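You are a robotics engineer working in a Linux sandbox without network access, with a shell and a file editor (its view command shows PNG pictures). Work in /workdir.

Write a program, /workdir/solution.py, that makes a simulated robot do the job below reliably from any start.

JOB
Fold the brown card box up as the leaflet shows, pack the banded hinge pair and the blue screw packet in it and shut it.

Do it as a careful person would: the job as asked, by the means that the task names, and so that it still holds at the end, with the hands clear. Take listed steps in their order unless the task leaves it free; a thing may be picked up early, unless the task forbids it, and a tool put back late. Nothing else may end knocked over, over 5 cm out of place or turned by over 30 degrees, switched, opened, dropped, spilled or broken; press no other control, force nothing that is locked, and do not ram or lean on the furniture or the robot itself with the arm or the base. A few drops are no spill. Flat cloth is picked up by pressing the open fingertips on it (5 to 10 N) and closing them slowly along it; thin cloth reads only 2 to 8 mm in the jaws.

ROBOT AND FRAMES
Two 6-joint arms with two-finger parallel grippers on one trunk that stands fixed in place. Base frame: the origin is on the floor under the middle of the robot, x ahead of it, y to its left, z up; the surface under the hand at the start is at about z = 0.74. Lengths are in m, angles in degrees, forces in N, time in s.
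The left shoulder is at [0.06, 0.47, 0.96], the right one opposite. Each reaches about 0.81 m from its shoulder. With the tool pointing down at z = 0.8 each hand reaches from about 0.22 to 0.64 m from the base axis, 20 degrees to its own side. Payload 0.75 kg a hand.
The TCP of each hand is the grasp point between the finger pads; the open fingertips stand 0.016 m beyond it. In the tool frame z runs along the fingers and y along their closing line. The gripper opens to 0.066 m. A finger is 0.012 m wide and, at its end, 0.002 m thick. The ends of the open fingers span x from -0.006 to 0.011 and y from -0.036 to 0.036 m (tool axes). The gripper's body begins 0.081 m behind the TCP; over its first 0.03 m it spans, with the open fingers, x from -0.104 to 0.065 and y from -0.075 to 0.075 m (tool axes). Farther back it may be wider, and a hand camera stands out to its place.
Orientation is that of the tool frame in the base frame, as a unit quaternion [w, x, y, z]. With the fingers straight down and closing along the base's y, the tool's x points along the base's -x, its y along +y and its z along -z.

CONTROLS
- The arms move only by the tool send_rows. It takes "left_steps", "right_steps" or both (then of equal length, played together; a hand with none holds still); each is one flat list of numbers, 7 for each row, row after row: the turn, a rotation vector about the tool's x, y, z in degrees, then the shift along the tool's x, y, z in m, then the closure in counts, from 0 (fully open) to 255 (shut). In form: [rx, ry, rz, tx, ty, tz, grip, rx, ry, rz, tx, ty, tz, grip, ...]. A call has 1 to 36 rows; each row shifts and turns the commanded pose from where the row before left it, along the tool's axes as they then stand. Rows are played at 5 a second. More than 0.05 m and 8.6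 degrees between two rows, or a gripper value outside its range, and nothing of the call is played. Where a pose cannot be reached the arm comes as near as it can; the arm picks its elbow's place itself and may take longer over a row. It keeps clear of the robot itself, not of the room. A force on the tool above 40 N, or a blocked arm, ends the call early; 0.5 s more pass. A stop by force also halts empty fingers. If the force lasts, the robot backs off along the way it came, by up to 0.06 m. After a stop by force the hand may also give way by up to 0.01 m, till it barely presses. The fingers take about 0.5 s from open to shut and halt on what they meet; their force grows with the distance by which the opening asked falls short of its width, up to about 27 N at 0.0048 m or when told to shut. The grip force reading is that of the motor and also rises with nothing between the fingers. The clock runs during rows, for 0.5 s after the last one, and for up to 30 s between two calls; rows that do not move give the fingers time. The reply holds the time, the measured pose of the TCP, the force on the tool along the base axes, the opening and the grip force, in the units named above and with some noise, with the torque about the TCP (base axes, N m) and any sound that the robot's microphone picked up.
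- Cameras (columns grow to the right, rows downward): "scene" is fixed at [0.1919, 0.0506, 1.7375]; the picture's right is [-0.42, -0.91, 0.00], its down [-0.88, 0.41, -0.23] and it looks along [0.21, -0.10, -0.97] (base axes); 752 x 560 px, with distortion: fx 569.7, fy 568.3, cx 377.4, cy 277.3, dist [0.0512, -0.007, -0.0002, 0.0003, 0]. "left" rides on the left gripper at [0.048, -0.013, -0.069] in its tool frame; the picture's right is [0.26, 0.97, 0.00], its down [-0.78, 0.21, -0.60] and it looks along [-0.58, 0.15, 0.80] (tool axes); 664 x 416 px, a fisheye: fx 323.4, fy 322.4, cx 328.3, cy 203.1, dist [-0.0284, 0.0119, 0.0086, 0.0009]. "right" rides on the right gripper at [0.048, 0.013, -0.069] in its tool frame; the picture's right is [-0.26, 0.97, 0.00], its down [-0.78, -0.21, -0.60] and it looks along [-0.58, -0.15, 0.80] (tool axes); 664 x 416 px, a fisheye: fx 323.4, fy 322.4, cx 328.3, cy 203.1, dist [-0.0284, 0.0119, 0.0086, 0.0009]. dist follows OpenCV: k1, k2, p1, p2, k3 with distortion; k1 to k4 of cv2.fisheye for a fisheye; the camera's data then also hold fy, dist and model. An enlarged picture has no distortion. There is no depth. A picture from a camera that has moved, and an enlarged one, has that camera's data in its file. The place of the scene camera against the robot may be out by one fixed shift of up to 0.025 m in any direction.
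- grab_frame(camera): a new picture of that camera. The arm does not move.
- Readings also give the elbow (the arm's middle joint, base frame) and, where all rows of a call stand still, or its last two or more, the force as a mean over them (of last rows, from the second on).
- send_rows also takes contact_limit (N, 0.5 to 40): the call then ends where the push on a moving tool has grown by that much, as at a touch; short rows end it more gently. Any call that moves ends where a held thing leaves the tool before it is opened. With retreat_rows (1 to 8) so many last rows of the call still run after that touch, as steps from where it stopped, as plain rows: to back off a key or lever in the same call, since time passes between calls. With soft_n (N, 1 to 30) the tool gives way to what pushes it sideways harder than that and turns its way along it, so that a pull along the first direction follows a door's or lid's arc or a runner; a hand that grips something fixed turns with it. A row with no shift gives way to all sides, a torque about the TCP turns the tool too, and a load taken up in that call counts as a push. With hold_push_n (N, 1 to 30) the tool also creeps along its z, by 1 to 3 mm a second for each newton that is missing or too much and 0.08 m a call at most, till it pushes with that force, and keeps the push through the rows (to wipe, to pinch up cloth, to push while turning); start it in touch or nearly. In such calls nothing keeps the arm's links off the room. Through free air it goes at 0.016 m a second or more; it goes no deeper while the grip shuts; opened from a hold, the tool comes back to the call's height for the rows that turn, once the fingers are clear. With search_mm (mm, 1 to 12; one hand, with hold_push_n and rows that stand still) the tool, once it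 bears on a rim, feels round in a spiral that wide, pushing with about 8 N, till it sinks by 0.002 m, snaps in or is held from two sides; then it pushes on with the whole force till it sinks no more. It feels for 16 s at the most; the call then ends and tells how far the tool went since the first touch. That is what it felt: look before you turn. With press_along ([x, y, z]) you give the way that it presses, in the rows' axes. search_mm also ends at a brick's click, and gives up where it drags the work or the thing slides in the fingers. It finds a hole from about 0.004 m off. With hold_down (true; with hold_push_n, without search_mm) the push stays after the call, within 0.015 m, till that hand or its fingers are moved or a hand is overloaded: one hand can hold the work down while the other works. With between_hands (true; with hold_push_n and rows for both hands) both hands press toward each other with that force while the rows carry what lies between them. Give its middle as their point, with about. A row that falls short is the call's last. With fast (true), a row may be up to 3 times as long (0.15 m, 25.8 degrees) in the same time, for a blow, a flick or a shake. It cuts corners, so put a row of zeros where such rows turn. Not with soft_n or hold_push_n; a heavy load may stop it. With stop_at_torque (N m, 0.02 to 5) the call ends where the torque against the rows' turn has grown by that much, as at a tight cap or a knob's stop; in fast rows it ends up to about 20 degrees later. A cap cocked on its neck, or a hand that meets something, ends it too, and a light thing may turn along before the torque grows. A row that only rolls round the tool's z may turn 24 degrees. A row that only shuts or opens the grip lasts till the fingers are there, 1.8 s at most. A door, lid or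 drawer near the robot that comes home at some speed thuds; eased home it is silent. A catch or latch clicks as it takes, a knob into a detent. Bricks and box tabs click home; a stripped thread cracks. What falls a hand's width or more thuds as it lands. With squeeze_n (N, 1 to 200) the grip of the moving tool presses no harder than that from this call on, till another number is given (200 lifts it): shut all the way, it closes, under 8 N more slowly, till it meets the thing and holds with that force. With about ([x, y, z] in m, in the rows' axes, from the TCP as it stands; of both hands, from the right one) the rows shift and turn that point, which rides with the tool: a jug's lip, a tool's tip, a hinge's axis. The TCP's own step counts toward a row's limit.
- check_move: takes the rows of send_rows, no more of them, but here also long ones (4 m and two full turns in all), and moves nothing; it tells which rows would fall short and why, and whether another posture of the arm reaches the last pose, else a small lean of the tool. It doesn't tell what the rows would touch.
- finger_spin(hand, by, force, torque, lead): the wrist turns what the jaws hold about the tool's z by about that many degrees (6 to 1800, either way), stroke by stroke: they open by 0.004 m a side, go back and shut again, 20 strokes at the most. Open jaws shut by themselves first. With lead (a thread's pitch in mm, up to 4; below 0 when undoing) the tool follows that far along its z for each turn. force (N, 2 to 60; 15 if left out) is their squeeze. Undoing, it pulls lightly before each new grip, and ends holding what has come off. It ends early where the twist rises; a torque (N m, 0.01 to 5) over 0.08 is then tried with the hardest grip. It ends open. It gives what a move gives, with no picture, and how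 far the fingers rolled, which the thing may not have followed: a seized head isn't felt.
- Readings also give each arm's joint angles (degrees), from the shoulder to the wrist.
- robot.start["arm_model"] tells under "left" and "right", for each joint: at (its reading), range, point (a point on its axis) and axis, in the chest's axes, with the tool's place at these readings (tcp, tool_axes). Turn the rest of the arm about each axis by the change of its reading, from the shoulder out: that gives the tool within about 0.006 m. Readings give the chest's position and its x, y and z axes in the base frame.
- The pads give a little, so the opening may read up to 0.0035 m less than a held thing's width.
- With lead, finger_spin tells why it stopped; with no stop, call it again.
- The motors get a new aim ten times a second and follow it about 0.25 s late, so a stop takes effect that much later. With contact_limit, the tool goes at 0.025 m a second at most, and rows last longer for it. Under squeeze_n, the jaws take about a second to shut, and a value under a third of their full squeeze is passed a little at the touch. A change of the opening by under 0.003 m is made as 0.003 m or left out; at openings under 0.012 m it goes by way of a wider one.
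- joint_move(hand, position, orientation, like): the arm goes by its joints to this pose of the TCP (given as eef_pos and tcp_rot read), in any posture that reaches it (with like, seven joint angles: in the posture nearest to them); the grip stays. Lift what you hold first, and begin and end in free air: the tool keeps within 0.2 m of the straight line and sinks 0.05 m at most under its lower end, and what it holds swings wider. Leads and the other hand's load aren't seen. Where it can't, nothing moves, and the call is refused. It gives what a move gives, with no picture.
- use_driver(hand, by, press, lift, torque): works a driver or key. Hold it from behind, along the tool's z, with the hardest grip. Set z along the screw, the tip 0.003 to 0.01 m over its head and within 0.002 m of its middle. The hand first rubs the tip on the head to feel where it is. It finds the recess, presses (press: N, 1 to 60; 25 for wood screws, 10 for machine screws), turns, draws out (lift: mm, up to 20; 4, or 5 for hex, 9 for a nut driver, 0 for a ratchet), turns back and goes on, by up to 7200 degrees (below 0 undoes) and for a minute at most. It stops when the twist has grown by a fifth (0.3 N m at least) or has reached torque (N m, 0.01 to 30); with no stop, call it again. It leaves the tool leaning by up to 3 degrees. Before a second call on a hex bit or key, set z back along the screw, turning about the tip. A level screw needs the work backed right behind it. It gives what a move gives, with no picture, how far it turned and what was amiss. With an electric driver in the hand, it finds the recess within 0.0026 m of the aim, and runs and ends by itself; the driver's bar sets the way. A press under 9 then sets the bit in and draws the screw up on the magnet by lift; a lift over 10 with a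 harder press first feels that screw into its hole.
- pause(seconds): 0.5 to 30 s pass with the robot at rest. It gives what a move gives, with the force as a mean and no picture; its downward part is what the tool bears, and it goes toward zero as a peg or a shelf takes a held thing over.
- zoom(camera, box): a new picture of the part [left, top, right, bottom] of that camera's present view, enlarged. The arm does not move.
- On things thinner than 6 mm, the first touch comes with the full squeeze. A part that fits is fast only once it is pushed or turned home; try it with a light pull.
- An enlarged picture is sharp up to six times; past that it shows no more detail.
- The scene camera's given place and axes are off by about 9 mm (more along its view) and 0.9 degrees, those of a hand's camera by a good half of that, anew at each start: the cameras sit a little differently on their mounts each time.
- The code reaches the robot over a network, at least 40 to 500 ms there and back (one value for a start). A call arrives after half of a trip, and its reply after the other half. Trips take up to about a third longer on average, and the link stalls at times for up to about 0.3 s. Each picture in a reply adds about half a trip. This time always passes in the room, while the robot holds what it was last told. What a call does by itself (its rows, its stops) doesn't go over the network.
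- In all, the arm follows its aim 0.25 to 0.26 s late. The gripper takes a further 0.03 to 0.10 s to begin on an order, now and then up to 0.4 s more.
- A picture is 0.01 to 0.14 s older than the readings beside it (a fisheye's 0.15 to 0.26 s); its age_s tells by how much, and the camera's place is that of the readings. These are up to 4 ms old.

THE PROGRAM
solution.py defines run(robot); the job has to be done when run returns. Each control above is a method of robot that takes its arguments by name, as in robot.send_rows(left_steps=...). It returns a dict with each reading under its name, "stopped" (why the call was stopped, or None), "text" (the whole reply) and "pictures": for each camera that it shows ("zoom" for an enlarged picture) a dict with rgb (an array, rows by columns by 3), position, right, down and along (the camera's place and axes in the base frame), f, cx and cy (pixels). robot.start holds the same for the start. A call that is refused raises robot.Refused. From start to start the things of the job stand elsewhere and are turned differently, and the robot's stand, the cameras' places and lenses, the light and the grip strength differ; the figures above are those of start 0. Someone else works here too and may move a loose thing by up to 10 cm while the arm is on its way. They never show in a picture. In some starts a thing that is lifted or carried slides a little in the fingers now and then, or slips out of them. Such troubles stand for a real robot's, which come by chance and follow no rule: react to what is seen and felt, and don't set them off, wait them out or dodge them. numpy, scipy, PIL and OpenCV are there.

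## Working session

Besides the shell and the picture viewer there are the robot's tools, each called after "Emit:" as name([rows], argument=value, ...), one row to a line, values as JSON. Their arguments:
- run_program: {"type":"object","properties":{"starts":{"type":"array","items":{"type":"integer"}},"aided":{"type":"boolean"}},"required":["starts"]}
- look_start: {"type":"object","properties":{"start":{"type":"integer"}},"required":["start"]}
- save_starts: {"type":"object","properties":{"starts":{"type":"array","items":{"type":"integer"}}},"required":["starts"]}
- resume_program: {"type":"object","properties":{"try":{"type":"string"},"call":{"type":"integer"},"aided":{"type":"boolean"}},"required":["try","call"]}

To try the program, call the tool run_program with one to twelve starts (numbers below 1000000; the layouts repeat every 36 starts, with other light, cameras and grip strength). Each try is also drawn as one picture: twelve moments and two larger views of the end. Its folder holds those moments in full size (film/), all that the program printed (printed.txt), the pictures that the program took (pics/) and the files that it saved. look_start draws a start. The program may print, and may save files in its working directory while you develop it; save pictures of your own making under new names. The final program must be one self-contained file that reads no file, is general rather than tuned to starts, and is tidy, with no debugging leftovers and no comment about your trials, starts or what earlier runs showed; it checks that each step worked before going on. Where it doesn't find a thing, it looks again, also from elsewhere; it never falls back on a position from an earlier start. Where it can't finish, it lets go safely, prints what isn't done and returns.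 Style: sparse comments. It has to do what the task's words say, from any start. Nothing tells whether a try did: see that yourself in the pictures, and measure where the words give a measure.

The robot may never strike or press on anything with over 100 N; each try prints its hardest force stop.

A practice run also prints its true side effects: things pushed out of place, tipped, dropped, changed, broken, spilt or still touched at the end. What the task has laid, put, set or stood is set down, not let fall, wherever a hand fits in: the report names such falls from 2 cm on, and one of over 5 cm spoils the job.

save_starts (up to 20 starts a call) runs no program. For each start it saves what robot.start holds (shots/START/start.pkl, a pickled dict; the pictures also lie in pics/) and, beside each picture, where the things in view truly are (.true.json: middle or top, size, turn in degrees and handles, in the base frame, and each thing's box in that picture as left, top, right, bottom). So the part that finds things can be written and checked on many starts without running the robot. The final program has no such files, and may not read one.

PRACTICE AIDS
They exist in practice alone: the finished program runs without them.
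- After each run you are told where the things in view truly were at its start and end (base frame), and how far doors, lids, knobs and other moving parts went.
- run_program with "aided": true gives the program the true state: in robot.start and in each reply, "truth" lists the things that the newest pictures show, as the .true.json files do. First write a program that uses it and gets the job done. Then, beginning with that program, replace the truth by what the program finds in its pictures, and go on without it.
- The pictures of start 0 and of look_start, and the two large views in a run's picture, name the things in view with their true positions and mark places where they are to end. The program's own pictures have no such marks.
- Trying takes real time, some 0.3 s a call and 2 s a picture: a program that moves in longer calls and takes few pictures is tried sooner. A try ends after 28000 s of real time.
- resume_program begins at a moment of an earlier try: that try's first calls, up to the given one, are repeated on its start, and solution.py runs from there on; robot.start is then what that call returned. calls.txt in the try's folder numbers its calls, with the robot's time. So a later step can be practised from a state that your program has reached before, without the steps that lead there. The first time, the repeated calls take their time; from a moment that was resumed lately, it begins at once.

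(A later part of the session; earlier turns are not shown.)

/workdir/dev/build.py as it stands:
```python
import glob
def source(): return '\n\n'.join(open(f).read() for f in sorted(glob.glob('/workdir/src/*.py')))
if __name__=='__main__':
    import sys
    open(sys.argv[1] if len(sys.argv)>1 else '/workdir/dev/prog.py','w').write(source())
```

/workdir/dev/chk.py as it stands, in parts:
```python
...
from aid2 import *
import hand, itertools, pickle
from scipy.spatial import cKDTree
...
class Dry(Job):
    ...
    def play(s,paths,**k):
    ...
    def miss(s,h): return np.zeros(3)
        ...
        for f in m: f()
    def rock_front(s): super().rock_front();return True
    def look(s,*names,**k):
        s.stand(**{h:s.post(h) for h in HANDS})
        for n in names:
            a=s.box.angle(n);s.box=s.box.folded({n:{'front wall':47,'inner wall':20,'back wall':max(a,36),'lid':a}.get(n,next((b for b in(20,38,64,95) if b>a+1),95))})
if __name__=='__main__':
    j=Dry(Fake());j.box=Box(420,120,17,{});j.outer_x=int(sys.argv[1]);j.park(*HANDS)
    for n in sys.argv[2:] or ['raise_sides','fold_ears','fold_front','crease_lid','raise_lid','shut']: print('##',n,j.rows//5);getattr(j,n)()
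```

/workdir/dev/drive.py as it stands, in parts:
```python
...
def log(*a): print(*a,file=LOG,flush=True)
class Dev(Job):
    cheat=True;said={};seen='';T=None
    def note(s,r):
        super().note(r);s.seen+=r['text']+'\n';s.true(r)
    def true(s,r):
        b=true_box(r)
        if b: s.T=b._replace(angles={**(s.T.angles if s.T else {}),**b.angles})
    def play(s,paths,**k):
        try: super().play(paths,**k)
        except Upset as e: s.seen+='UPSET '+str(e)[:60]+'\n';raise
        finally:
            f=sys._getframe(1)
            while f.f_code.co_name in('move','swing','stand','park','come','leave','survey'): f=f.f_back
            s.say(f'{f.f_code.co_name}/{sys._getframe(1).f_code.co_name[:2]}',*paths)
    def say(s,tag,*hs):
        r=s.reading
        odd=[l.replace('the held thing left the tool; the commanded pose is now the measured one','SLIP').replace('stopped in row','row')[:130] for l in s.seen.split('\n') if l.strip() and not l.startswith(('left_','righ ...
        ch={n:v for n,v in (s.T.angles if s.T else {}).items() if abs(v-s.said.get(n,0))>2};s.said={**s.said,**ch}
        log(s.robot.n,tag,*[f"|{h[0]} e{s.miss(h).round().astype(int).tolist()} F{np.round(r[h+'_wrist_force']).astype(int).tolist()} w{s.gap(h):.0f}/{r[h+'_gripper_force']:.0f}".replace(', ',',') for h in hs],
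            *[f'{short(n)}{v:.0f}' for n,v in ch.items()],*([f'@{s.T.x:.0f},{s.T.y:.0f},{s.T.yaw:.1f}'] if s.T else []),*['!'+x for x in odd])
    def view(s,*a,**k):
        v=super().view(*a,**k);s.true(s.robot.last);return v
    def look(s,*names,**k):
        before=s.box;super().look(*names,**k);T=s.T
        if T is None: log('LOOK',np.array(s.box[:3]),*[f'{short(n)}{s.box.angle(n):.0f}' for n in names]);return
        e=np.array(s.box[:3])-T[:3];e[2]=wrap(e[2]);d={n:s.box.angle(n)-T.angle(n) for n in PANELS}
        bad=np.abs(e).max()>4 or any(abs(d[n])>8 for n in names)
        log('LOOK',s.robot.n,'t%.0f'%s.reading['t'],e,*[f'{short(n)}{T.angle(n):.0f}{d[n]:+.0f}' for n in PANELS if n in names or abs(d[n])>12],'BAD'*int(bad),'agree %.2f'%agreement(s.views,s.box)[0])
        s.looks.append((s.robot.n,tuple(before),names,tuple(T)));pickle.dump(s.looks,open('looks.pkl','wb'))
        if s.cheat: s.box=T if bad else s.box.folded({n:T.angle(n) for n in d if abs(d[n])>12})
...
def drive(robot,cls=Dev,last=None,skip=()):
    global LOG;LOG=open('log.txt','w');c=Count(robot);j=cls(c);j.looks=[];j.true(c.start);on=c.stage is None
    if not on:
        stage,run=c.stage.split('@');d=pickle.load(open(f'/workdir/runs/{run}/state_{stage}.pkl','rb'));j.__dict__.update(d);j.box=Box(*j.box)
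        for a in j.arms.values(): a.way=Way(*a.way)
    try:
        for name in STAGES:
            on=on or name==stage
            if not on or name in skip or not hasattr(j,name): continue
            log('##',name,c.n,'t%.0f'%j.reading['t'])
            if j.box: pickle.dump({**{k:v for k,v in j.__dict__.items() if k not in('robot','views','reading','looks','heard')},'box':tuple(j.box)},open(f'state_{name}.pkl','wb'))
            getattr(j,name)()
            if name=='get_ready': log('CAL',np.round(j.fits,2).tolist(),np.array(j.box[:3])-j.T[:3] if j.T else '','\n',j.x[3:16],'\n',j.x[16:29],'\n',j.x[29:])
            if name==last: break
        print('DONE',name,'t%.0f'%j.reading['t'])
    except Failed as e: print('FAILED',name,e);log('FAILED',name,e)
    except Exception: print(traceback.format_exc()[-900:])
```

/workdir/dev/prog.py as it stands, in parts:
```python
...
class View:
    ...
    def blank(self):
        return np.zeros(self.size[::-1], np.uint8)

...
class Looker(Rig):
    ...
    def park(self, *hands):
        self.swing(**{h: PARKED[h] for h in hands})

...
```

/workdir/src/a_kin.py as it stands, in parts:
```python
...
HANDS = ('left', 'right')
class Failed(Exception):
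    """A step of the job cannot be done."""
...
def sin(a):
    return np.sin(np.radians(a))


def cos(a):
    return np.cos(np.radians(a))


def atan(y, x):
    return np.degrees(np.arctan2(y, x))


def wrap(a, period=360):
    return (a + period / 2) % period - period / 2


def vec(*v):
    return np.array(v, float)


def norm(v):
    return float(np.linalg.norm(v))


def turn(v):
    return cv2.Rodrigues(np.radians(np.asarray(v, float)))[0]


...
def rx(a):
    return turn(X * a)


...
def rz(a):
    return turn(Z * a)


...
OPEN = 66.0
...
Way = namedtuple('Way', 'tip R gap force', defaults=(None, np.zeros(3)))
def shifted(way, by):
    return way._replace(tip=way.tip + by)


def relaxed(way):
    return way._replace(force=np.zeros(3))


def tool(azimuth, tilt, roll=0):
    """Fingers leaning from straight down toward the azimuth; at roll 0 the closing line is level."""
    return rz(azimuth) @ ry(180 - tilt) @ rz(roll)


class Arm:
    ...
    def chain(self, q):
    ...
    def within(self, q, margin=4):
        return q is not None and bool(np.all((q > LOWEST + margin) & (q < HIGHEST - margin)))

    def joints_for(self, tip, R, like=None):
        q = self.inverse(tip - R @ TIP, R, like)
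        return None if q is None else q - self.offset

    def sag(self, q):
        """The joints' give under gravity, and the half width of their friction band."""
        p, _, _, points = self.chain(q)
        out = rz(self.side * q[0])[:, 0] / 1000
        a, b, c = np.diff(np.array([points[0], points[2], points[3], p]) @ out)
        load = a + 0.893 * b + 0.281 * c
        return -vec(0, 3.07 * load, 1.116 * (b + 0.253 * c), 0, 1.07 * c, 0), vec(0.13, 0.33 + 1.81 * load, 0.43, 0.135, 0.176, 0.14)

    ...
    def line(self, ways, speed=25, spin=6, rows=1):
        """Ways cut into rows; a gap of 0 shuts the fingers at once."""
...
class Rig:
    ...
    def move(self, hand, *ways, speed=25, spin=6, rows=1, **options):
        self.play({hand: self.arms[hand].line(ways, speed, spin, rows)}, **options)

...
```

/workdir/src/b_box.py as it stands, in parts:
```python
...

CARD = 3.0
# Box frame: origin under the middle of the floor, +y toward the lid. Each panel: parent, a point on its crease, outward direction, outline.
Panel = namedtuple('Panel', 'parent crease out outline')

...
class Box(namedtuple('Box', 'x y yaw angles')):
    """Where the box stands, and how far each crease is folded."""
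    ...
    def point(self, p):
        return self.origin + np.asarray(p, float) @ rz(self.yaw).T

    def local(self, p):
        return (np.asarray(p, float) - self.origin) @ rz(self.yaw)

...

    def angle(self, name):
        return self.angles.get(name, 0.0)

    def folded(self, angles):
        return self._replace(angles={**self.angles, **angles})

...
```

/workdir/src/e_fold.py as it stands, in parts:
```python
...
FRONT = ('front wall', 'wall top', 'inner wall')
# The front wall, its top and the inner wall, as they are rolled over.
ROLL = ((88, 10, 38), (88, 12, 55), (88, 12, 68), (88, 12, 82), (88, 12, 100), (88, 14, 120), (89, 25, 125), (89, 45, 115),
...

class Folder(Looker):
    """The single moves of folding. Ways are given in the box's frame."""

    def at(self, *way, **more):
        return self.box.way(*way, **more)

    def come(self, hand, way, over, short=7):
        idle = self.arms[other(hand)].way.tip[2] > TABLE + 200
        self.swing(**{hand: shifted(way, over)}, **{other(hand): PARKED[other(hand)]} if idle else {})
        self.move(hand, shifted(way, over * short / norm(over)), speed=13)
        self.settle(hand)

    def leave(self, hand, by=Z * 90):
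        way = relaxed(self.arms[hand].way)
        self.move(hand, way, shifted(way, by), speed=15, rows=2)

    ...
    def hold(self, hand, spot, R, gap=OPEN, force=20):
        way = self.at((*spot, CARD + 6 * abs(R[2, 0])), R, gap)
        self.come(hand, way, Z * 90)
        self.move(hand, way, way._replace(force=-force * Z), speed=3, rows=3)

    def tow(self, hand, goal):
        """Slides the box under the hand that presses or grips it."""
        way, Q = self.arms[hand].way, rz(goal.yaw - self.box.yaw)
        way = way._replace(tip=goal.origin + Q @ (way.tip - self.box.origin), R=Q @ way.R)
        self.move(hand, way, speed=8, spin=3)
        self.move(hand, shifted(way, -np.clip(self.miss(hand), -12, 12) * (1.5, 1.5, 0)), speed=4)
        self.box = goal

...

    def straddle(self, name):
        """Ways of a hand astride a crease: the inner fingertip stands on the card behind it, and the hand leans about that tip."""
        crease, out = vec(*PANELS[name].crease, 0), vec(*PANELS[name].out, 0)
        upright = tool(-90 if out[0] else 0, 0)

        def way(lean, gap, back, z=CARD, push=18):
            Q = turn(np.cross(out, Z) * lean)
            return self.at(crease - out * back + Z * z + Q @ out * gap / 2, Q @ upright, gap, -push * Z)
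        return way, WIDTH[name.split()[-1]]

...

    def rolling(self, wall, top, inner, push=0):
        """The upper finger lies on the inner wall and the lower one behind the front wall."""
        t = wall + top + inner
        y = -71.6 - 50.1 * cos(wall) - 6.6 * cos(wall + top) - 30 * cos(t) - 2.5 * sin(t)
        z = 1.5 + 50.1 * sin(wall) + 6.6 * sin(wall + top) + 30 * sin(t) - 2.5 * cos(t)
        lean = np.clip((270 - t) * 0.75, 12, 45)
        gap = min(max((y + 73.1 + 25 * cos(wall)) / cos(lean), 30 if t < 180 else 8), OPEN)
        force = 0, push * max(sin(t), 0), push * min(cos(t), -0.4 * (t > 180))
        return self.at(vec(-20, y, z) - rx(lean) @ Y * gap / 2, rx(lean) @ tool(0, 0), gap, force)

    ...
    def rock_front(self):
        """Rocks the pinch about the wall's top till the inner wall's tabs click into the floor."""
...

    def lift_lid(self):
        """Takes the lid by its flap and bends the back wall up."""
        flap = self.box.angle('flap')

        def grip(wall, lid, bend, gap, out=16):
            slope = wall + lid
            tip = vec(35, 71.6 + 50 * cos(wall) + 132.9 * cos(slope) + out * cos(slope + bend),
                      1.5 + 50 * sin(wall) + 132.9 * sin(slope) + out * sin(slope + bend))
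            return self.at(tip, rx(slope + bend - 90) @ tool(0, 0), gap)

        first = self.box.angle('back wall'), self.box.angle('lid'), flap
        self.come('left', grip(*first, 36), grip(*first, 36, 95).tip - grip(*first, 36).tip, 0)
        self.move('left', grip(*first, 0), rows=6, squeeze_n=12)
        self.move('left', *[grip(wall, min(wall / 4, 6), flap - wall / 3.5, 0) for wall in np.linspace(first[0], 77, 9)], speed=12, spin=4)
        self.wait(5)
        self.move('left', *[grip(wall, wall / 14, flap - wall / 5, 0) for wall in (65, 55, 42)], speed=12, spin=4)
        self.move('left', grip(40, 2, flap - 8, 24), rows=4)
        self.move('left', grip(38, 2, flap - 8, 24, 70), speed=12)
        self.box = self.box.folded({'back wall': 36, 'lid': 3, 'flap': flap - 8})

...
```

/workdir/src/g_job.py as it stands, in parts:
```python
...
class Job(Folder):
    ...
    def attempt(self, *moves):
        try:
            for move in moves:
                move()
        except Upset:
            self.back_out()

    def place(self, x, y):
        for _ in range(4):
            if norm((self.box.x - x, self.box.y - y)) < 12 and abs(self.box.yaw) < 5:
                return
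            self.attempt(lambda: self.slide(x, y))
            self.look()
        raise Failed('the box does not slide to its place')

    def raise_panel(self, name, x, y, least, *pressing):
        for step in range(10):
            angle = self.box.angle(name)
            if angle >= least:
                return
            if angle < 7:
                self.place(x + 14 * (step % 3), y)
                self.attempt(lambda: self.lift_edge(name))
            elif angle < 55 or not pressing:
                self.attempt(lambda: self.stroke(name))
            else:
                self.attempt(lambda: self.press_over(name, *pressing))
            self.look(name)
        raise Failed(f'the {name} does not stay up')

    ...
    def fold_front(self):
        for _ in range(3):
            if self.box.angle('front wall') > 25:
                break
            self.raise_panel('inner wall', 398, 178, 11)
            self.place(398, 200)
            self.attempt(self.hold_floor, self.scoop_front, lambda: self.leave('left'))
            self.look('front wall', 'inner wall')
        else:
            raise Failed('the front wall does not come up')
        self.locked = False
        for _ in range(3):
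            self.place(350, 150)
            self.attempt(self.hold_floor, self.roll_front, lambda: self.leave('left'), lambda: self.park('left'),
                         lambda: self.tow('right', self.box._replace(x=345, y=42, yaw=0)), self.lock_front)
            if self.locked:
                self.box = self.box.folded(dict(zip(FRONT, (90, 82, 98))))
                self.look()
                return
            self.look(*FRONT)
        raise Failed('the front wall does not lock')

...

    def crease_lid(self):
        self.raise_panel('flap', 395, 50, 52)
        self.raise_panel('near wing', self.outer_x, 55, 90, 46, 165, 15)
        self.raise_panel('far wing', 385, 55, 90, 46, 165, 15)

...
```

View /tmp/a.png

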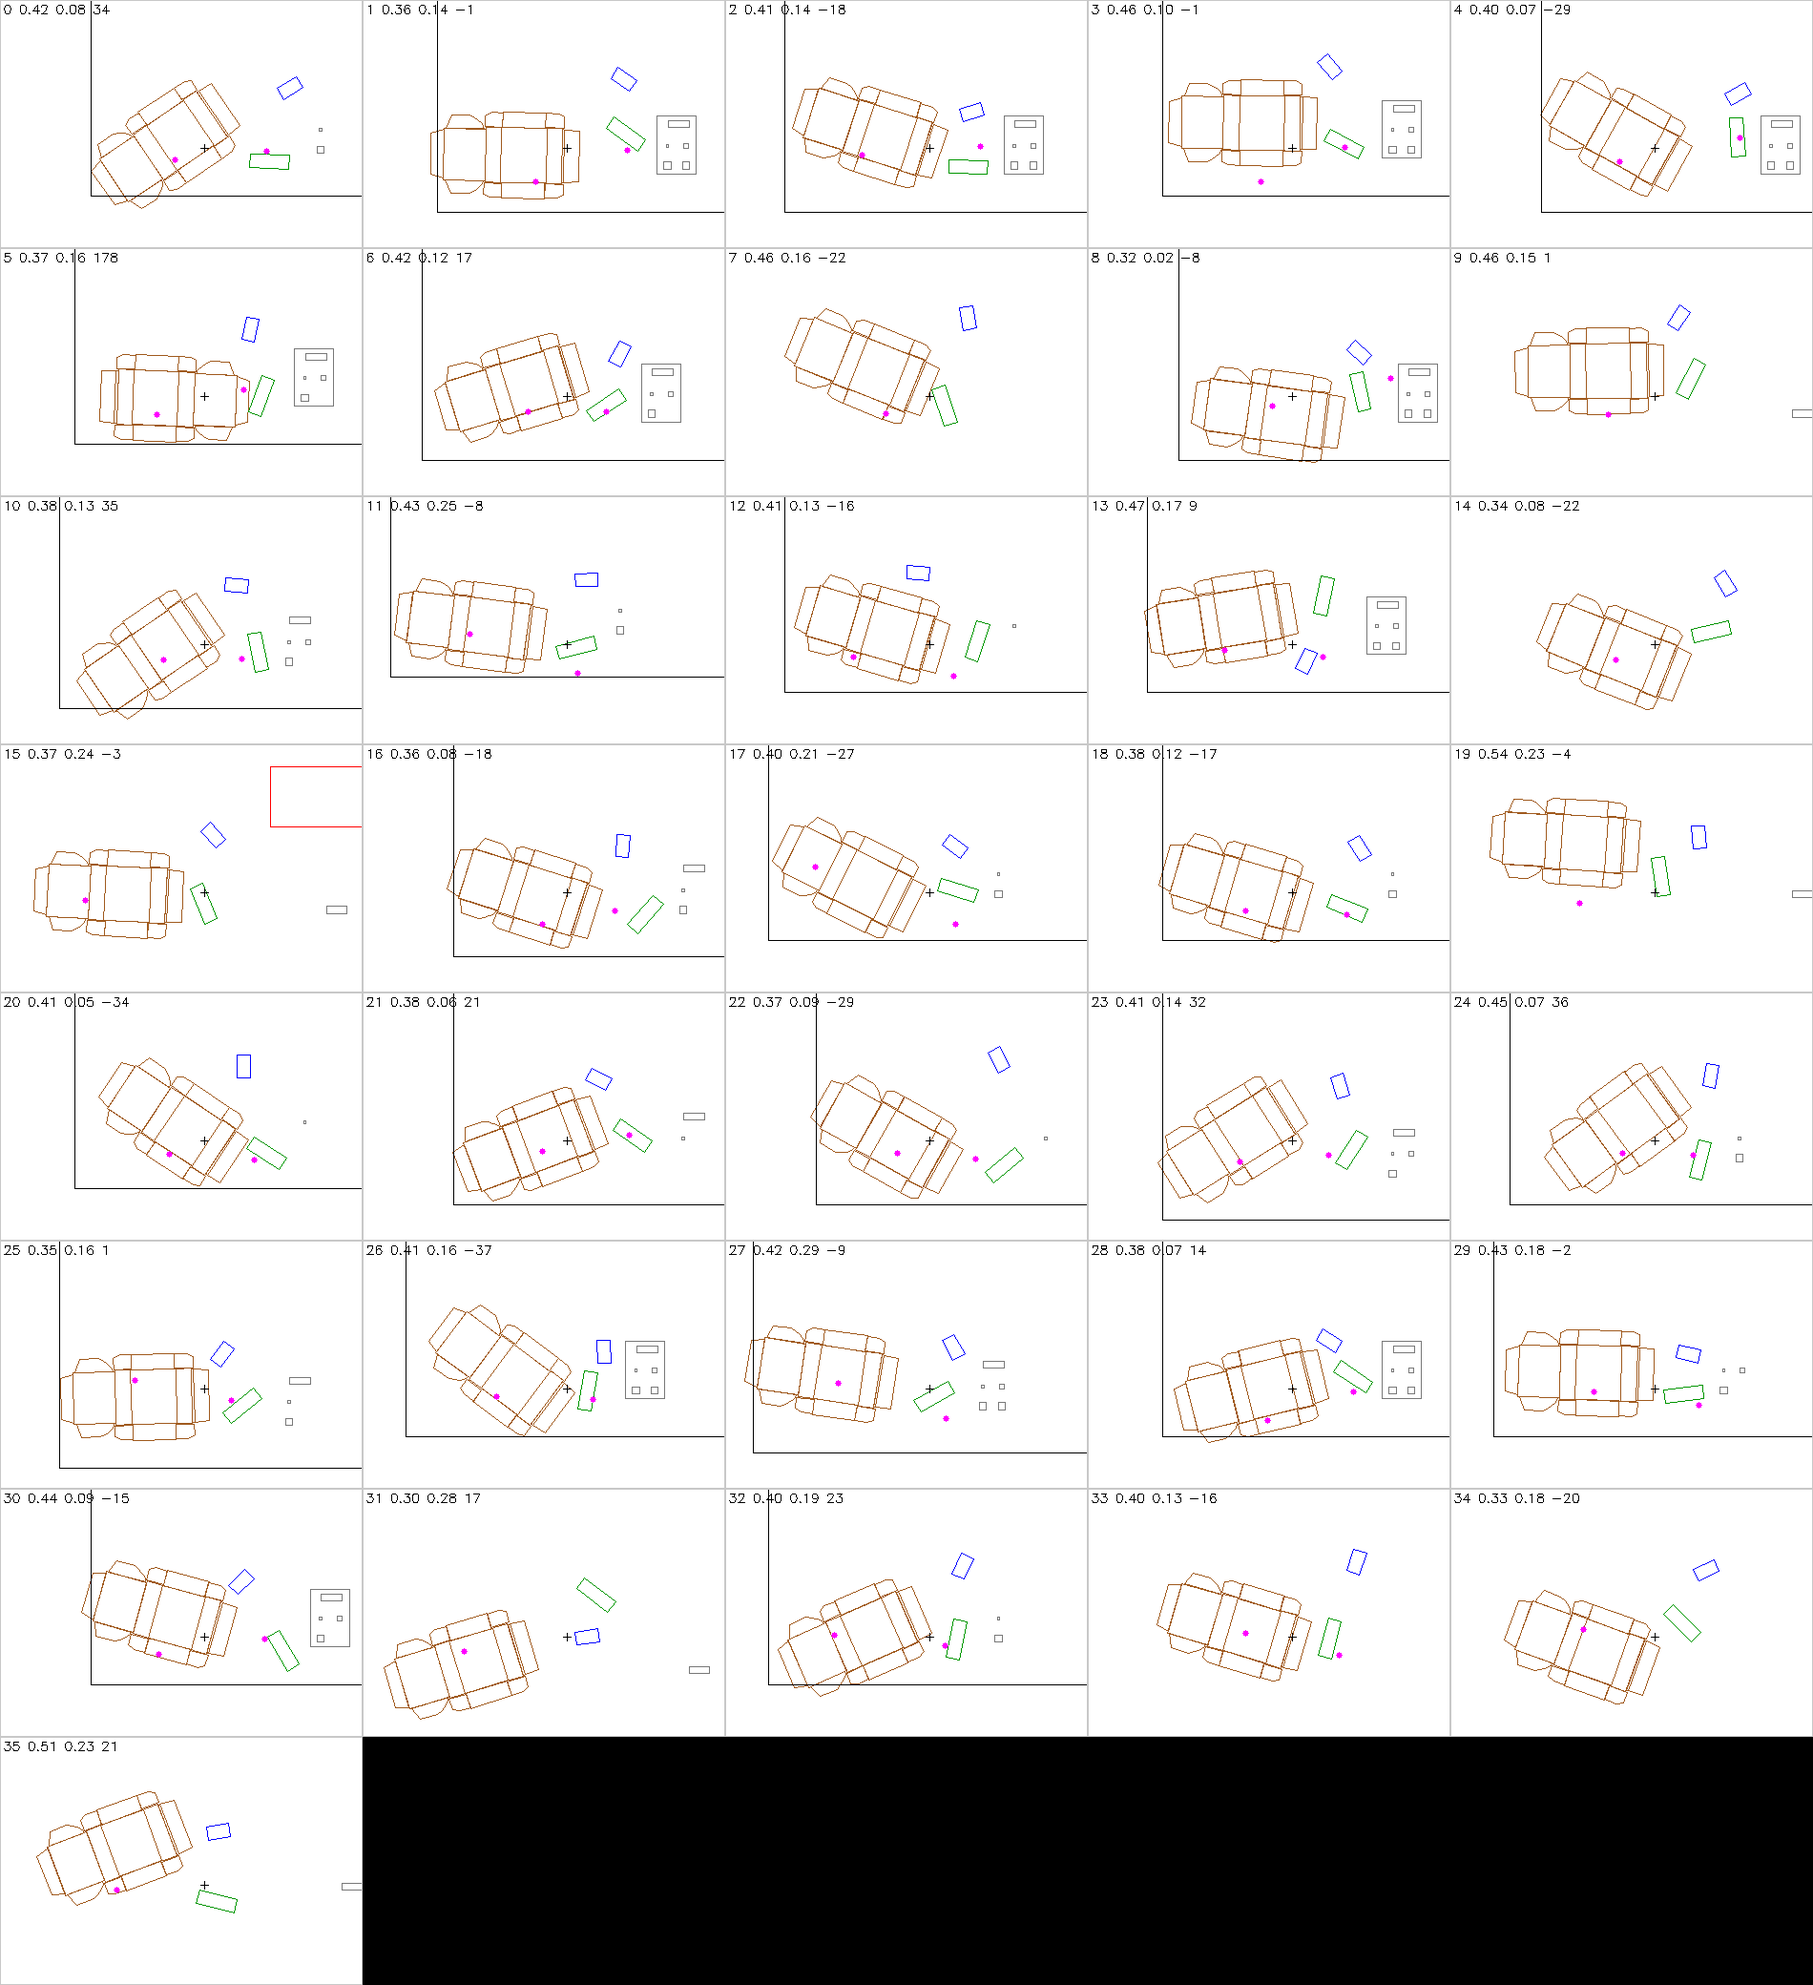

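```bash
cd /workdir; python - <<'E'
import re
def sub(f,a,b):
    s=open(f).read();assert s.count(a)==1,(f,a,s.count(a));open(f,'w').write(s.replace(a,b))
def between(f,a,b,new):
    s=open(f).read();i=s.index(a);j=s.index(b,i);open(f,'w').write(s[:i]+new+s[j:])
sub('src/a_kin.py','''    def sag(self, q):''','''    def reaches(self, tip, R):
        q = self.joints_for(tip, R)
        return self.within(q) and norm(self.chain(q)[3][3] - self.shoulder) < 590

    def leaning(self, tips, least=0, most=48):
        """The most upright tool that reaches these points and the air above them, or None."""
        out = np.mean(tips, 0) - self.shoulder
        tools = (tool(atan(out[1], out[0]), tilt) for tilt in range(least, most + 1, 3))
        return next((R for R in tools if all(self.reaches(tip + up * Z, R) for tip in tips for up in (0, 90))), None)

    def sag(self, q):''')
sub('src/b_box.py','''    def angle(self, name):''','''    def toward(self, goal, t):
        """That part of the way to the goal, turning about the middle of the blank."""
        yaw = self.yaw + t * wrap(goal.yaw - self.yaw)
        x, y, _ = (1 - t) * self.point(MIDDLE) + t * goal.point(MIDDLE) - rz(yaw) @ MIDDLE
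        return self._replace(x=x, y=y, yaw=wrap(yaw))

    def angle(self, name):''')
sub('src/b_box.py','CARD = 3.0\n','CARD = 3.0\nMIDDLE = vec(0, 58, 0)\n')
f='src/e_fold.py'
between(f,'# The front wall, its top','class Folder','''# As they are rolled over: the angles of the front wall, its top and the inner wall, and how far out on that the finger lies.
ROLL = ((88, 6, 55, 40), (88, 8, 68, 37), (88, 8, 82, 33), (88, 10, 100, 29), (88, 14, 120, 28), (89, 25, 125, 30), (89, 45, 115, 30),
        (90, 70, 100, 30), (90, 90, 90, 30))
# Where two hands can press on the blank to turn it.
PAIRS = ((0, 142), (0, -42)), ((105, 30), (-105, 30)), ((60, 140), (-60, -25)), ((-60, 140), (60, -25))


''')
between(f,'    def tow(','    def straddle','''    def tow(self, goal, *hands):
        """Slides the box under the hands that press or grip it."""
        box, twist = self.box, wrap(goal.yaw - self.box.yaw)
        n = 2 + int(norm(goal.point(MIDDLE) - box.point(MIDDLE)) / 8 + abs(twist) / 4)
        ways = {h: self.arms[h].way for h in hands}
        self.play({h: [way._replace(tip=box.toward(goal, t).point(box.local(way.tip)), R=rz(t * twist * (len(hands) == 1)) @ way.R)
                       for t in np.arange(1, n + 1) / n] for h, way in ways.items()})
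        self.box = goal
        self.play({h: self.arms[h].line([shifted(self.arms[h].way, -np.clip(self.miss(h), -12, 12) * (1.5, 1.5, 0))], rows=4) for h in hands})

    def slide(self, x, y):
        self.hold('left', (0, 10), tool(-90 - self.box.yaw, 0), force=10)
        self.tow(self.box._replace(x=x, y=y), 'left')
        self.leave('left')

    def swivel(self, goal):
        """Each hand presses on one end of the box, and together they turn it."""
        box, tray = self.box, self.box.angle('front wall') > 45
        spots = ((0, 175), (0, -12)) if tray else PAIRS[0]
        if abs(box.yaw) > 45:
            across = rz(-box.toward(goal, 0.5).yaw)[:2, 1]
            spots = max((p for pair in PAIRS for p in (pair, pair[::-1])), key=lambda p: np.subtract(*p) @ across / norm(np.subtract(*p)))
        R = self.arms['right'].leaning([b.point((*spots[1], CARD)) for b in (box, goal)], *(12, 21) if tray else (24,))
        if R is None:
            return self.slide(min(box.x, goal.x), min(box.y, goal.y) - 15 * (box.y < goal.y + 12))
        self.hold('left', spots[0], tool(-90 - box.yaw, 15), 0, 11)
        self.hold('right', spots[1], rz(-box.yaw) @ R, 0, 11)
        self.tow(goal, *HANDS)
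        self.leave('right')
        self.leave('left')

''')
between(f,'    def rolling(','    def lift_lid','''    def rolling(self, wall, top, inner, out, push=0):
        """The upper finger lies on the inner wall and the lower one behind the front wall."""
        t = wall + top + inner
        y = -71.6 - 50.1 * cos(wall) - 6.6 * cos(wall + top) - out * cos(t) - 2.5 * sin(t)
        z = 1.5 + 50.1 * sin(wall) + 6.6 * sin(wall + top) + out * sin(t) - 2.5 * cos(t)
        lean = np.clip((270 - t) * 0.75, 12, 45)
        gap = min(max((y + 73.1 + 25 * cos(wall)) / cos(lean), 30 if t < 180 else 8), OPEN)
        force = 0, push * max(sin(t), 0), push * min(cos(t), -0.4 * (t > 180))
        return self.at(vec(-20, y, z) - rx(lean) @ Y * gap / 2, rx(lean) @ tool(0, 0), gap, force)

    def roll_front(self):
        """Stands the front wall up, rolls the inner wall over it and pinches the two together."""
        wall, top, inner = map(self.box.angle, FRONT)
        if top + inner < 80:
            self.come('right', self.rolling(wall - 14, top, inner, 38), vec(0, -15, 50), 0)
            ways = [self.rolling(wall + (86 - wall) * t, top + 3 * t, inner + 4 * t, 38, 3 * t) for t in np.linspace(0, 1, 6)]
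        else:
            ways = [self.at(vec(-20, -71.6, 1.5) + rx(-a) @ vec(0, -42, -3) + rx(45) @ Y * OPEN / 2, rx(45) @ tool(0, 0), OPEN)
                    for a in np.linspace(wall - 10, 88, 7)]
            self.come('right', ways[0], vec(0, -35, 45), 0)
        self.move('right', *ways, speed=7)
        self.box = self.box.folded(dict(zip(FRONT, (55, 52, 56))))
        ways = [self.rolling(*stage, 8) for stage in ROLL if sum(stage[1:3]) > min(top + inner + 8, 160)]
        self.move('right', *ways, speed=4, spin=3, squeeze_n=27)
        self.move('right', ways[-1]._replace(gap=0), rows=6)
        for _ in range(2):
            if self.gap('right') > 11.5:
                self.rock(self.arms['right'].way, (10, 20, 10, 0), 0, 27)

    def rock(self, way, angles, down, squeeze):
        """Rocks the pinch about the wall's top."""
        top, turns = way.tip - 28 * way.R[:, 2], [turn(rz(self.box.yaw) @ X * angle) for angle in angles]
        self.move('right', *[Way(top + Q @ (way.tip - top), Q @ way.R, 0, -down * Z) for Q in turns], spin=2, squeeze_n=squeeze)

    def lock_front(self):
        """Rocks the wall's top inward till the inner wall's tabs click into the floor."""
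        way = self.arms['right'].way
        for angles in ([(-12,)] + [(a,) for a in range(-17, -43, -5)] + [(0,)]) * 3:
            if 'click' in self.heard:
                self.box = self.box.folded(dict(zip(FRONT, (90, 82, 98))))
                break
            self.rock(way, angles, 9, 18)
        way = relaxed(self.arms['right'].way)
        self.move('right', *[way._replace(gap=gap) for gap in (13, 18, 24, 34)], rows=2)
        self.leave('right', Z * 60)

''')
f='src/g_job.py'
between(f,'    def place(','    def raise_panel','''    def place(self, x, y):
        for _ in range(10):
            box = self.box
            if abs(box.yaw) > 45:
                yaw = box.yaw - np.clip(box.yaw, -50, 50)
                self.attempt(lambda: self.swivel(Box(*(vec(340, 170, 0) - rz(yaw) @ MIDDLE)[:2], yaw, box.angles)))
            elif abs(box.yaw) > 6 and not 15 < box.angle('front wall') < 85:
                self.attempt(lambda: self.swivel(Box(x, y, 0, box.angles)))
            elif norm((box.x - x, box.y - y)) > 12:
                self.attempt(lambda: self.slide(x, y))
            else:
                return
            self.look()
        raise Failed('the box does not slide to its place')

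''')
between(f,"            self.raise_panel('inner wall'",'    def crease_lid','''            self.raise_panel('inner wall', 398, 178, 28)
            self.place(398, 200)
            self.attempt(self.hold_floor, self.scoop_front, lambda: self.leave('left'))
            self.look('front wall', 'inner wall')
        else:
            raise Failed('the front wall does not come up')
        for _ in range(4):
            self.place(350, 150)
            self.heard = ''
            self.attempt(self.hold_floor, self.roll_front, lambda: self.leave('left'), lambda: self.park('left'),
                         lambda: self.tow(self.box._replace(x=340, y=36, yaw=0), 'right'), self.lock_front)
            self.look('front wall')
            if self.box.angle('front wall') > 80:
                self.box = self.box.folded(dict(zip(FRONT, (90, 82, 98))))
                return
        raise Failed('the front wall does not lock')

''')
f='dev/drive.py'
sub(f,"        e=np.array(s.box[:3])-T[:3]","        T=Box(*(s.bias+T[:3]),T.angles);e=np.array(s.box[:3])-T[:3]")
sub(f,"bad=np.abs(e).max()>4","bad=np.abs(e).max()>6")
sub(f,"cheat=True;","cheat=True;bias=np.zeros(3);")
sub(f,"            if name=='get_ready': log(","            if name=='get_ready' and j.T: j.bias=wrap(np.array(j.box[:3])-j.T[:3])\n            if name=='get_ready': log(")
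f='dev/chk.py'
sub(f,"    def rock_front(s): super().rock_front();return True\n","    def lock_front(s): super().lock_front();s.box=s.box.folded({'front wall':90})\n")
sub(f,"{'front wall':47,'inner wall':20,","{'front wall':max(a,47),'inner wall':35,")
sub(f,"j.box=Box(420,120,17,{})","j.box=Box(*eval(os.environ.get('B','420,120,17')),{})")
sub(f,"import hand,","import os, hand,")
E
python dev/build.py; python dev/chk.py 428; for b in 450,70,36 510,230,21 370,160,178 410,50,-34 300,280,17; do echo $b; B=$b python dev/chk.py 405 raise_sides; done
```

```text
## raise_sides 5
tow 781 ['r limit 5q2']
tow 784 ['r limit 5q2']
swivel 804 ['r limit 5q2']
let_go 844 ['l jump -15']
let_go 844 ['l jump -15']
let_go 844 ['l jump -16']
## fold_ears 286
fold_ear 902 ['hands 22eye/rail']
## fold_front 428
scoop_front 916 ['r rod 17arm']
scoop_front 917 ['r rod 15arm']
rock 955 ['r limit 2q2']
rock 955 ['r limit 4q2']
rock 955 ['r limit 2q2']
rock 955 ['r limit 4q2']
rock 955 ['r limit 2q2']
rock 955 ['r limit 4q2']
## crease_lid 639
lift_edge 837 ['l jump -18']
let_go 844 ['l jump -17']
let_go 844 ['l jump -17']
let_go 844 ['l jump -16']
## raise_lid 1017
## shut 1073
lid_over 1006 ['l table 10rail']
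450,70,36
## raise_sides 5
tow 781 ['r limit 5q2']
tow 784 ['r limit 5q2']
swivel 804 ['r limit 5q2']
let_go 844 ['l jump -15']
let_go 844 ['l jump -15']
let_go 844 ['l jump -16']
510,230,21
## raise_sides 5
let_go 844 ['l jump -15']
let_go 844 ['l jump -15']
let_go 844 ['l jump -16']
370,160,178
## raise_sides 5
hold 774 ['r limit 4q2']
hold 774 ['r limit 5q2']
tow 781 ['r limit 5q2']
tow 784 ['r limit 5q2']
swivel 804 ['r limit 5q2']
let_go 844 ['l jump -15']
let_go 844 ['l jump -15']
let_go 844 ['l jump -16']
410,50,-34
## raise_sides 5
tow 781 ['r limit 5q2']
tow 784 ['r limit 5q2']
swivel 804 ['r limit 5q2']
let_go 844 ['l jump -15']
let_go 844 ['l jump -15']
let_go 844 ['l jump -16']
300,280,17
## raise_sides 5
hold 773 ['l body 11']
hold 774 ['l body 11']
tow 781 ['r limit 5q2']
tow 784 ['r limit 5q2']
swivel 804 ['r limit 5q2']
let_go 844 ['l jump -15']
let_go 844 ['l jump -15']
let_go 844 ['l jump -16']
```

```bash
cd /workdir; sed -i 's/x=340, y=36, yaw=0/x=338, y=30, yaw=0/' src/g_job.py; python dev/build.py
```

```text
(no output)
```

Emit:
run_program(starts=[0,8,22,24], aided=true)

```text
start 0: the program ran to its end; ended at 1462 s after 561 calls; force stops 0; side effects: none; picture: runs/039_start0/film.png
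truly, at the start (base frame, m): brown card box middle [0.42, 0.078, 0.741], turned 34.0 degrees; banded hinge pair middle [0.337, -0.206, 0.749], turned 88.0 degrees; brown card box inside top [0.419, 0.079, 0.743], turned 34.0 degrees; blue screw packet middle [0.57, -0.271, 0.751], turned -58.0 degrees; brown card box back wall middle [0.365, 0.158, 0.741], turned to -0.0 degrees (shut 90.0, open 0.0); brown card box left back ear middle [0.273, 0.095, 0.741], turned to 0.0 degrees (shut 90.0, open 0.0); brown card box left side middle [0.327, 0.015, 0.741], turned to 0.0 degrees (shut 90.0, open 0.0); steel rod middle [0.437, -0.368, 0.809], turned -90.0 degrees; brown card box lid middle [0.314, 0.234, 0.741], turned to -0.0 degrees (shut 90.0, open 0.0); brown card box left lid wing middle [0.229, 0.179, 0.741], turned to 0.0 degrees (shut 90.0, open 0.0); brown card box front wall middle [0.474, -0.002, 0.741], turned to -0.0 degrees (shut 90.0, open 0.0); brown card box right back ear middle [0.458, 0.22, 0.741], turned to 0.0 degrees (shut 90.0, open 0.0); brown card box left front ear middle [0.382, -0.065, 0.741], turned to -0.0 degrees (shut 90.0, open 0.0); brown card box right side middle [0.512, 0.141, 0.741], turned to -0.0 degrees (shut 90.0, open 0.0); brass finial middle [0.374, -0.368, 0.769], turned -90.0 degrees; brown card box wall top middle [0.49, -0.025, 0.741], turned to -0.0 degrees (shut 90.0, open 0.0)
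truly, at the end (base frame, m): brown card box middle [0.355, 0.156, 0.741], turned -1.0 degrees; banded hinge pair middle [0.337, -0.206, 0.749], turned 88.0 degrees; brown card box inside top [0.355, 0.158, 0.743], turned -1.0 degrees; blue screw packet middle [0.57, -0.271, 0.751], turned -58.0 degrees; brown card box lid middle [0.36, 0.344, 0.742], turned to -0.1 degrees (shut 90.0, open 0.0); brown card box lid flap middle [0.362, 0.431, 0.742], turned to 0.3 degrees (shut 90.0, open 0.0); brown card box left lid wing middle [0.259, 0.35, 0.742], turned to 0.2 degrees (shut 90.0, open 0.0); steel rod middle [0.437, -0.368, 0.809], turned -90.0 degrees; brown card box left back ear middle [0.287, 0.227, 0.775], turned to 88.7 degrees (shut 90.0, open 0.0); brass finial middle [0.374, -0.368, 0.769], turned -90.0 degrees; brown card box back wall middle [0.357, 0.253, 0.742], turned to 0.1 degrees (shut 90.0, open 0.0); brown card box right lid wing middle [0.46, 0.345, 0.742], turned to 0.6 degrees (shut 90.0, open 0.0); brown card box right back ear middle [0.424, 0.221, 0.774], turned to 93.0 degrees (shut 90.0, open 0.0); black coil spring middle [0.437, -0.428, 0.791], turned -90.0 degrees; lugged wing middle [0.505, -0.404, 0.805], turned 90.0 degrees; parts board middle [0.439, -0.398, 0.765], turned -90.0 degrees
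truly, parts that move: brown card box back wall turns from 90 (shut) to 0 (open) degrees: -0 at the start, -0.7 to 0.3 on the way, 0.1 at the end; brown card box left back ear turns from 90 (shut) to 0 (open) degrees: 0 at the start, -18 to 151.5 on the way, 88.7 at the end; brown card box left side turns from 90 (shut) to 0 (open) degrees: 0 at the start, 0 to 143 on the way, 67.9 at the end; brown card box lid turns from 90 (shut) to 0 (open) degrees: -0 at the start, -1 to 0.1 on the way, -0.1 at the end; brown card box left lid wing turns from 90 (shut) to 0 (open) degrees: 0 at the start, 0 to 0.4 on the way, 0.2 at the end; brown card box front wall turns from 90 (shut) to 0 (open) degrees: -0 at the start, -0.3 to 110.1 on the way, 63.7 at the end; brown card box right back ear turns from 90 (shut) to 0 (open) degrees: 0 at the start, -31.8 to 158.2 on the way, 93 at the end; brown card box left front ear turns from 90 (shut) to 0 (open) degrees: -0 at the start, -18 to 151.2 on the way, 90.3 at the end
FAILED fold_front the front wall does not lock

start 8: the program ran to its end; ended at 364 s after 148 calls; force stops 0; side effects: none; picture: runs/039_start8/film.png
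truly, at the start (base frame, m): brown card box middle [0.319, 0.019, 0.741], turned -8.0 degrees; banded hinge pair middle [0.394, -0.216, 0.749], turned -168.0 degrees; brown card box inside top [0.319, 0.021, 0.743], turned -8.0 degrees; blue screw packet middle [0.519, -0.212, 0.751], turned -133.0 degrees; steel rod middle [0.387, -0.368, 0.809], turned -90.0 degrees; lugged wing middle [0.455, -0.404, 0.805], turned 90.0 degrees; black coil spring middle [0.387, -0.428, 0.791], turned -90.0 degrees; brass finial middle [0.324, -0.368, 0.769], turned -90.0 degrees; parts board middle [0.389, -0.398, 0.765], turned -90.0 degrees; brass tension collar middle [0.324, -0.428, 0.755], turned -90.0 degrees; brown card box back wall middle [0.332, 0.115, 0.741], turned to -0.0 degrees (shut 90.0, open 0.0); brown card box right back ear middle [0.442, 0.099, 0.741], turned to 0.0 degrees (shut 90.0, open 0.0); brown card box right side middle [0.429, 0.004, 0.741], turned to -0.0 degrees (shut 90.0, open 0.0); brown card box lid middle [0.344, 0.206, 0.741], turned to -0.0 degrees (shut 90.0, open 0.0); brown card box left back ear middle [0.221, 0.13, 0.741], turned to 0.0 degrees (shut 90.0, open 0.0); brown card box left side middle [0.208, 0.034, 0.741], turned to -0.0 degrees (shut 90.0, open 0.0)
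truly, at the end (base frame, m): brown card box middle [0.322, -0.071, 0.742], turned -9.0 degrees; banded hinge pair middle [0.41, -0.261, 0.749], turned -141.0 degrees; brown card box inside top [0.322, -0.069, 0.743], turned -9.0 degrees; blue screw packet middle [0.519, -0.212, 0.751], turned -133.0 degrees; steel rod middle [0.387, -0.368, 0.809], turned -90.0 degrees; brass finial middle [0.324, -0.368, 0.769], turned -90.0 degrees; black coil spring middle [0.387, -0.428, 0.791], turned -90.0 degrees; brown card box lid flap middle [0.363, 0.201, 0.741], turned to 0.0 degrees (shut 90.0, open 0.0); brown card box inner wall middle [0.299, -0.223, 0.742], turned to 0.2 degrees (shut 90.0, open 0.0); lugged wing middle [0.455, -0.404, 0.805], turned 90.0 degrees; brass tension collar middle [0.324, -0.428, 0.755], turned -90.0 degrees; brown card box wall top middle [0.303, -0.195, 0.742], turned to 0.2 degrees (shut 90.0, open 0.0); parts board middle [0.389, -0.398, 0.765], turned -90.0 degrees; brown card box left lid wing middle [0.251, 0.133, 0.742], turned to 0.0 degrees (shut 90.0, open 0.0); brown card box front wall middle [0.308, -0.167, 0.742], turned to 0.3 degrees (shut 90.0, open 0.0); brown card box lid middle [0.35, 0.115, 0.742], turned to -0.0 degrees (shut 90.0, open 0.0)
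truly, parts that move: brown card box back wall turns from 90 (shut) to 0 (open) degrees: -0 at the start, -0 to 0.1 on the way, -0 at the end; brown card box right back ear turns from 90 (shut) to 0 (open) degrees: 0 at the start, 0 to 0.1 on the way, 0.1 at the end; brown card box right side turns from 90 (shut) to 0 (open) degrees: -0 at the start, -0 to 0.1 on the way, 0.1 at the end; brown card box lid turns from 90 (shut) to 0 (open) degrees: -0 at the start, -0.1 to -0 on the way, -0 at the end; brown card box left back ear turns from 90 (shut) to 0 (open) degrees: 0 at the start, 0 to 0.2 on the way, 0.2 at the end; brown card box left side turns from 90 (shut) to 0 (open) degrees: -0 at the start, -0 to 0.2 on the way, 0.2 at the end; brown card box lid flap turns from 90 (shut) to 0 (open) degrees: 0 at the start, 0 to 0 on the way, 0 at the end; brown card box inner wall turns from 90 (shut) to 0 (open) degrees: -0 at the start, -0 to 0.2 on the way, 0.2 at the end
FAILED raise_sides the box does not slide to its place

start 22: the program ran to its end; ended at 1133 s after 400 calls; force stops 0; side effects: none; picture: runs/039_start22/film.png
truly, at the start (base frame, m): brown card box middle [0.367, 0.087, 0.741], turned -29.0 degrees; banded hinge pair middle [0.302, -0.236, 0.749], turned 130.0 degrees; brown card box inside top [0.368, 0.089, 0.743], turned -29.0 degrees; blue screw packet middle [0.636, -0.22, 0.751], turned 28.0 degrees; brown card box left side middle [0.269, 0.142, 0.741], turned to -0.0 degrees (shut 90.0, open 0.0); brown card box front wall middle [0.319, 0.003, 0.741], turned to -0.0 degrees (shut 90.0, open 0.0); brown card box back wall middle [0.414, 0.172, 0.741], turned to -0.0 degrees (shut 90.0, open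 0.0); brown card box left front ear middle [0.222, 0.057, 0.741], turned to -0.0 degrees (shut 90.0, open 0.0); brown card box left back ear middle [0.316, 0.226, 0.741], turned to 0.0 degrees (shut 90.0, open 0.0); brown card box wall top middle [0.306, -0.022, 0.741], turned to -0.0 degrees (shut 90.0, open 0.0); brown card box inner wall middle [0.292, -0.046, 0.741], turned to -0.0 degrees (shut 90.0, open 0.0); brown card box right side middle [0.464, 0.033, 0.741], turned to 0.0 degrees (shut 90.0, open 0.0); steel rod middle [0.387, -0.368, 0.809], turned -90.0 degrees; brown card box right front ear middle [0.416, -0.052, 0.741], turned to -0.0 degrees (shut 90.0, open 0.0); brown card box right back ear middle [0.511, 0.117, 0.741], turned to 0.0 degrees (shut 90.0, open 0.0); brown card box lid middle [0.459, 0.252, 0.741], turned to -0.0 degrees (shut 90.0, open 0.0)
truly, at the end (base frame, m): brown card box middle [0.395, 0.198, 0.741], turned -6.0 degrees; banded hinge pair middle [0.302, -0.236, 0.749], turned 130.0 degrees; brown card box inside top [0.395, 0.199, 0.743], turned -6.0 degrees; blue screw packet middle [0.636, -0.22, 0.751], turned 28.0 degrees; brown card box inner wall middle [0.383, 0.074, 0.796], turned to 46.5 degrees (shut 90.0, open 0.0); brown card box wall top middle [0.383, 0.081, 0.77], turned to 1.4 degrees (shut 90.0, open 0.0); brown card box front wall middle [0.386, 0.105, 0.755], turned to 31.7 degrees (shut 90.0, open 0.0); brown card box lid flap middle [0.421, 0.472, 0.741], turned to 0.2 degrees (shut 90.0, open 0.0); brown card box right front ear middle [0.449, 0.125, 0.77], turned to 91.8 degrees (shut 90.0, open 0.0); brown card box left front ear middle [0.326, 0.135, 0.771], turned to 89.3 degrees (shut 90.0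, open 0.0); brown card box left lid wing middle [0.313, 0.398, 0.742], turned to 0.4 degrees (shut 90.0, open 0.0); brown card box lid middle [0.413, 0.385, 0.741], turned to -0.1 degrees (shut 90.0, open 0.0); brown card box right side middle [0.484, 0.189, 0.766], turned to 82.2 degrees (shut 90.0, open 0.0); brown card box left side middle [0.304, 0.206, 0.766], turned to 79.6 degrees (shut 90.0, open 0.0); brown card box right lid wing middle [0.514, 0.378, 0.742], turned to 0.4 degrees (shut 90.0, open 0.0); brown card box left back ear middle [0.338, 0.273, 0.771], turned to 87.4 degrees (shut 90.0, open 0.0)
truly, parts that move: brown card box left side turns from 90 (shut) to 0 (open) degrees: -0 at the start, -0 to 146.6 on the way, 79.6 at the end; brown card box front wall turns from 90 (shut) to 0 (open) degrees: -0 at the start, -0.3 to 58.7 on the way, 31.7 at the end; brown card box back wall turns from 90 (shut) to 0 (open) degrees: -0 at the start, -0.8 to 0.3 on the way, 0.1 at the end; brown card box left front ear turns from 90 (shut) to 0 (open) degrees: -0 at the start, -28.6 to 150.5 on the way, 89.3 at the end; brown card box left back ear turns from 90 (shut) to 0 (open) degrees: 0 at the start, -28.6 to 148 on the way, 87.4 at the end; brown card box wall top turns from 90 (shut) to 0 (open) degrees: -0 at the start, -0.7 to 11 on the way, 1.4 at the end; brown card box inner wall turns from 90 (shut) to 0 (open) degrees: -0 at the start, -0 to 82.3 on the way, 46.5 at the end; brown card box right side turns from 90 (shut) to 0 (open) degrees: 0 at the start, 0 to 144.9 on the way, 82.2 at the end
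FAILED fold_front the front wall does not come up

start 24: the program ran to its end; ended at 1586 s after 625 calls; force stops 0; side effects: none; picture: runs/039_start24/film.png
truly, at the start (base frame, m): brown card box middle [0.448, 0.073, 0.741], turned 36.0 degrees; banded hinge pair middle [0.318, -0.144, 0.749], turned 166.0 degrees; brown card box inside top [0.447, 0.074, 0.743], turned 36.0 degrees; blue screw packet middle [0.586, -0.177, 0.751], turned 170.0 degrees; brown card box left back ear middle [0.301, 0.085, 0.741], turned to 0.0 degrees (shut 90.0, open 0.0); brown card box back wall middle [0.391, 0.151, 0.741], turned to -0.0 degrees (shut 90.0, open 0.0); brown card box left side middle [0.358, 0.007, 0.741], turned to -0.0 degrees (shut 90.0, open 0.0); brown card box left lid wing middle [0.254, 0.168, 0.741], turned to 0.0 degrees (shut 90.0, open 0.0); brown card box lid middle [0.337, 0.225, 0.741], turned to -0.0 degrees (shut 90.0, open 0.0); steel rod middle [0.387, -0.268, 0.809], turned -90.0 degrees; brass finial middle [0.324, -0.268, 0.769], turned -90.0 degrees; brown card box right back ear middle [0.482, 0.216, 0.741], turned to 0.0 degrees (shut 90.0, open 0.0); brown card box left front ear middle [0.415, -0.072, 0.741], turned to -0.0 degrees (shut 90.0, open 0.0); brown card box lid flap middle [0.286, 0.295, 0.741], turned to 0.0 degrees (shut 90.0, open 0.0); brown card box front wall middle [0.505, -0.005, 0.741], turned to -0.0 degrees (shut 90.0, open 0.0); brown card box right lid wing middle [0.417, 0.287, 0.741], turned to 0.0 degrees (shut 90.0, open 0.0)
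truly, at the end (base frame, m): brown card box middle [0.336, 0.015, 0.742], turned 1.0 degrees; banded hinge pair middle [0.318, -0.144, 0.749], turned 166.0 degrees; brown card box inside top [0.336, 0.017, 0.743], turned 1.0 degrees; blue screw packet middle [0.586, -0.177, 0.751], turned 170.0 degrees; steel rod middle [0.387, -0.268, 0.809], turned -90.0 degrees; brass finial middle [0.324, -0.268, 0.769], turned -90.0 degrees; brown card box wall top middle [0.339, -0.087, 0.784], turned to 34.0 degrees (shut 90.0, open 0.0); brown card box inner wall middle [0.338, -0.064, 0.796], turned to 73.4 degrees (shut 90.0, open 0.0); black coil spring middle [0.387, -0.328, 0.791], turned -90.0 degrees; lugged wing middle [0.455, -0.304, 0.805], turned 90.0 degrees; brown card box lid flap middle [0.33, 0.29, 0.742], turned to 0.2 degrees (shut 90.0, open 0.0); brass tension collar middle [0.324, -0.328, 0.755], turned -90.0 degrees; brown card box front wall middle [0.338, -0.072, 0.761], turned to 52.0 degrees (shut 90.0, open 0.0); parts board middle [0.389, -0.298, 0.765], turned -90.0 degrees; brown card box left front ear middle [0.279, -0.055, 0.768], turned to 88.5 degrees (shut 90.0, open 0.0); brown card box right front ear middle [0.396, -0.052, 0.767], turned to 89.1 degrees (shut 90.0, open 0.0)
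truly, parts that move: brown card box left back ear turns from 90 (shut) to 0 (open) degrees: 0 at the start, -27.6 to 152.6 on the way, 87.9 at the end; brown card box back wall turns from 90 (shut) to 0 (open) degrees: -0 at the start, -1.7 to 2.8 on the way, 0.6 at the end; brown card box left side turns from 90 (shut) to 0 (open) degrees: -0 at the start, -0 to 145.8 on the way, 89.1 at the end; brown card box left lid wing turns from 90 (shut) to 0 (open) degrees: 0 at the start, 0 to 0.5 on the way, 0.3 at the end; brown card box lid turns from 90 (shut) to 0 (open) degrees: -0 at the start, -0.9 to 0.1 on the way, -0.9 at the end; brown card box right back ear turns from 90 (shut) to 0 (open) degrees: 0 at the start, -30.1 to 156.5 on the way, 91.4 at the end; brown card box left front ear turns from 90 (shut) to 0 (open) degrees: -0 at the start, -27.6 to 150.8 on the way, 88.5 at the end; brown card box lid flap turns from 90 (shut) to 0 (open) degrees: 0 at the start, 0 to 0.6 on the way, 0.2 at the end
FAILED fold_front the front wall does not lock
```

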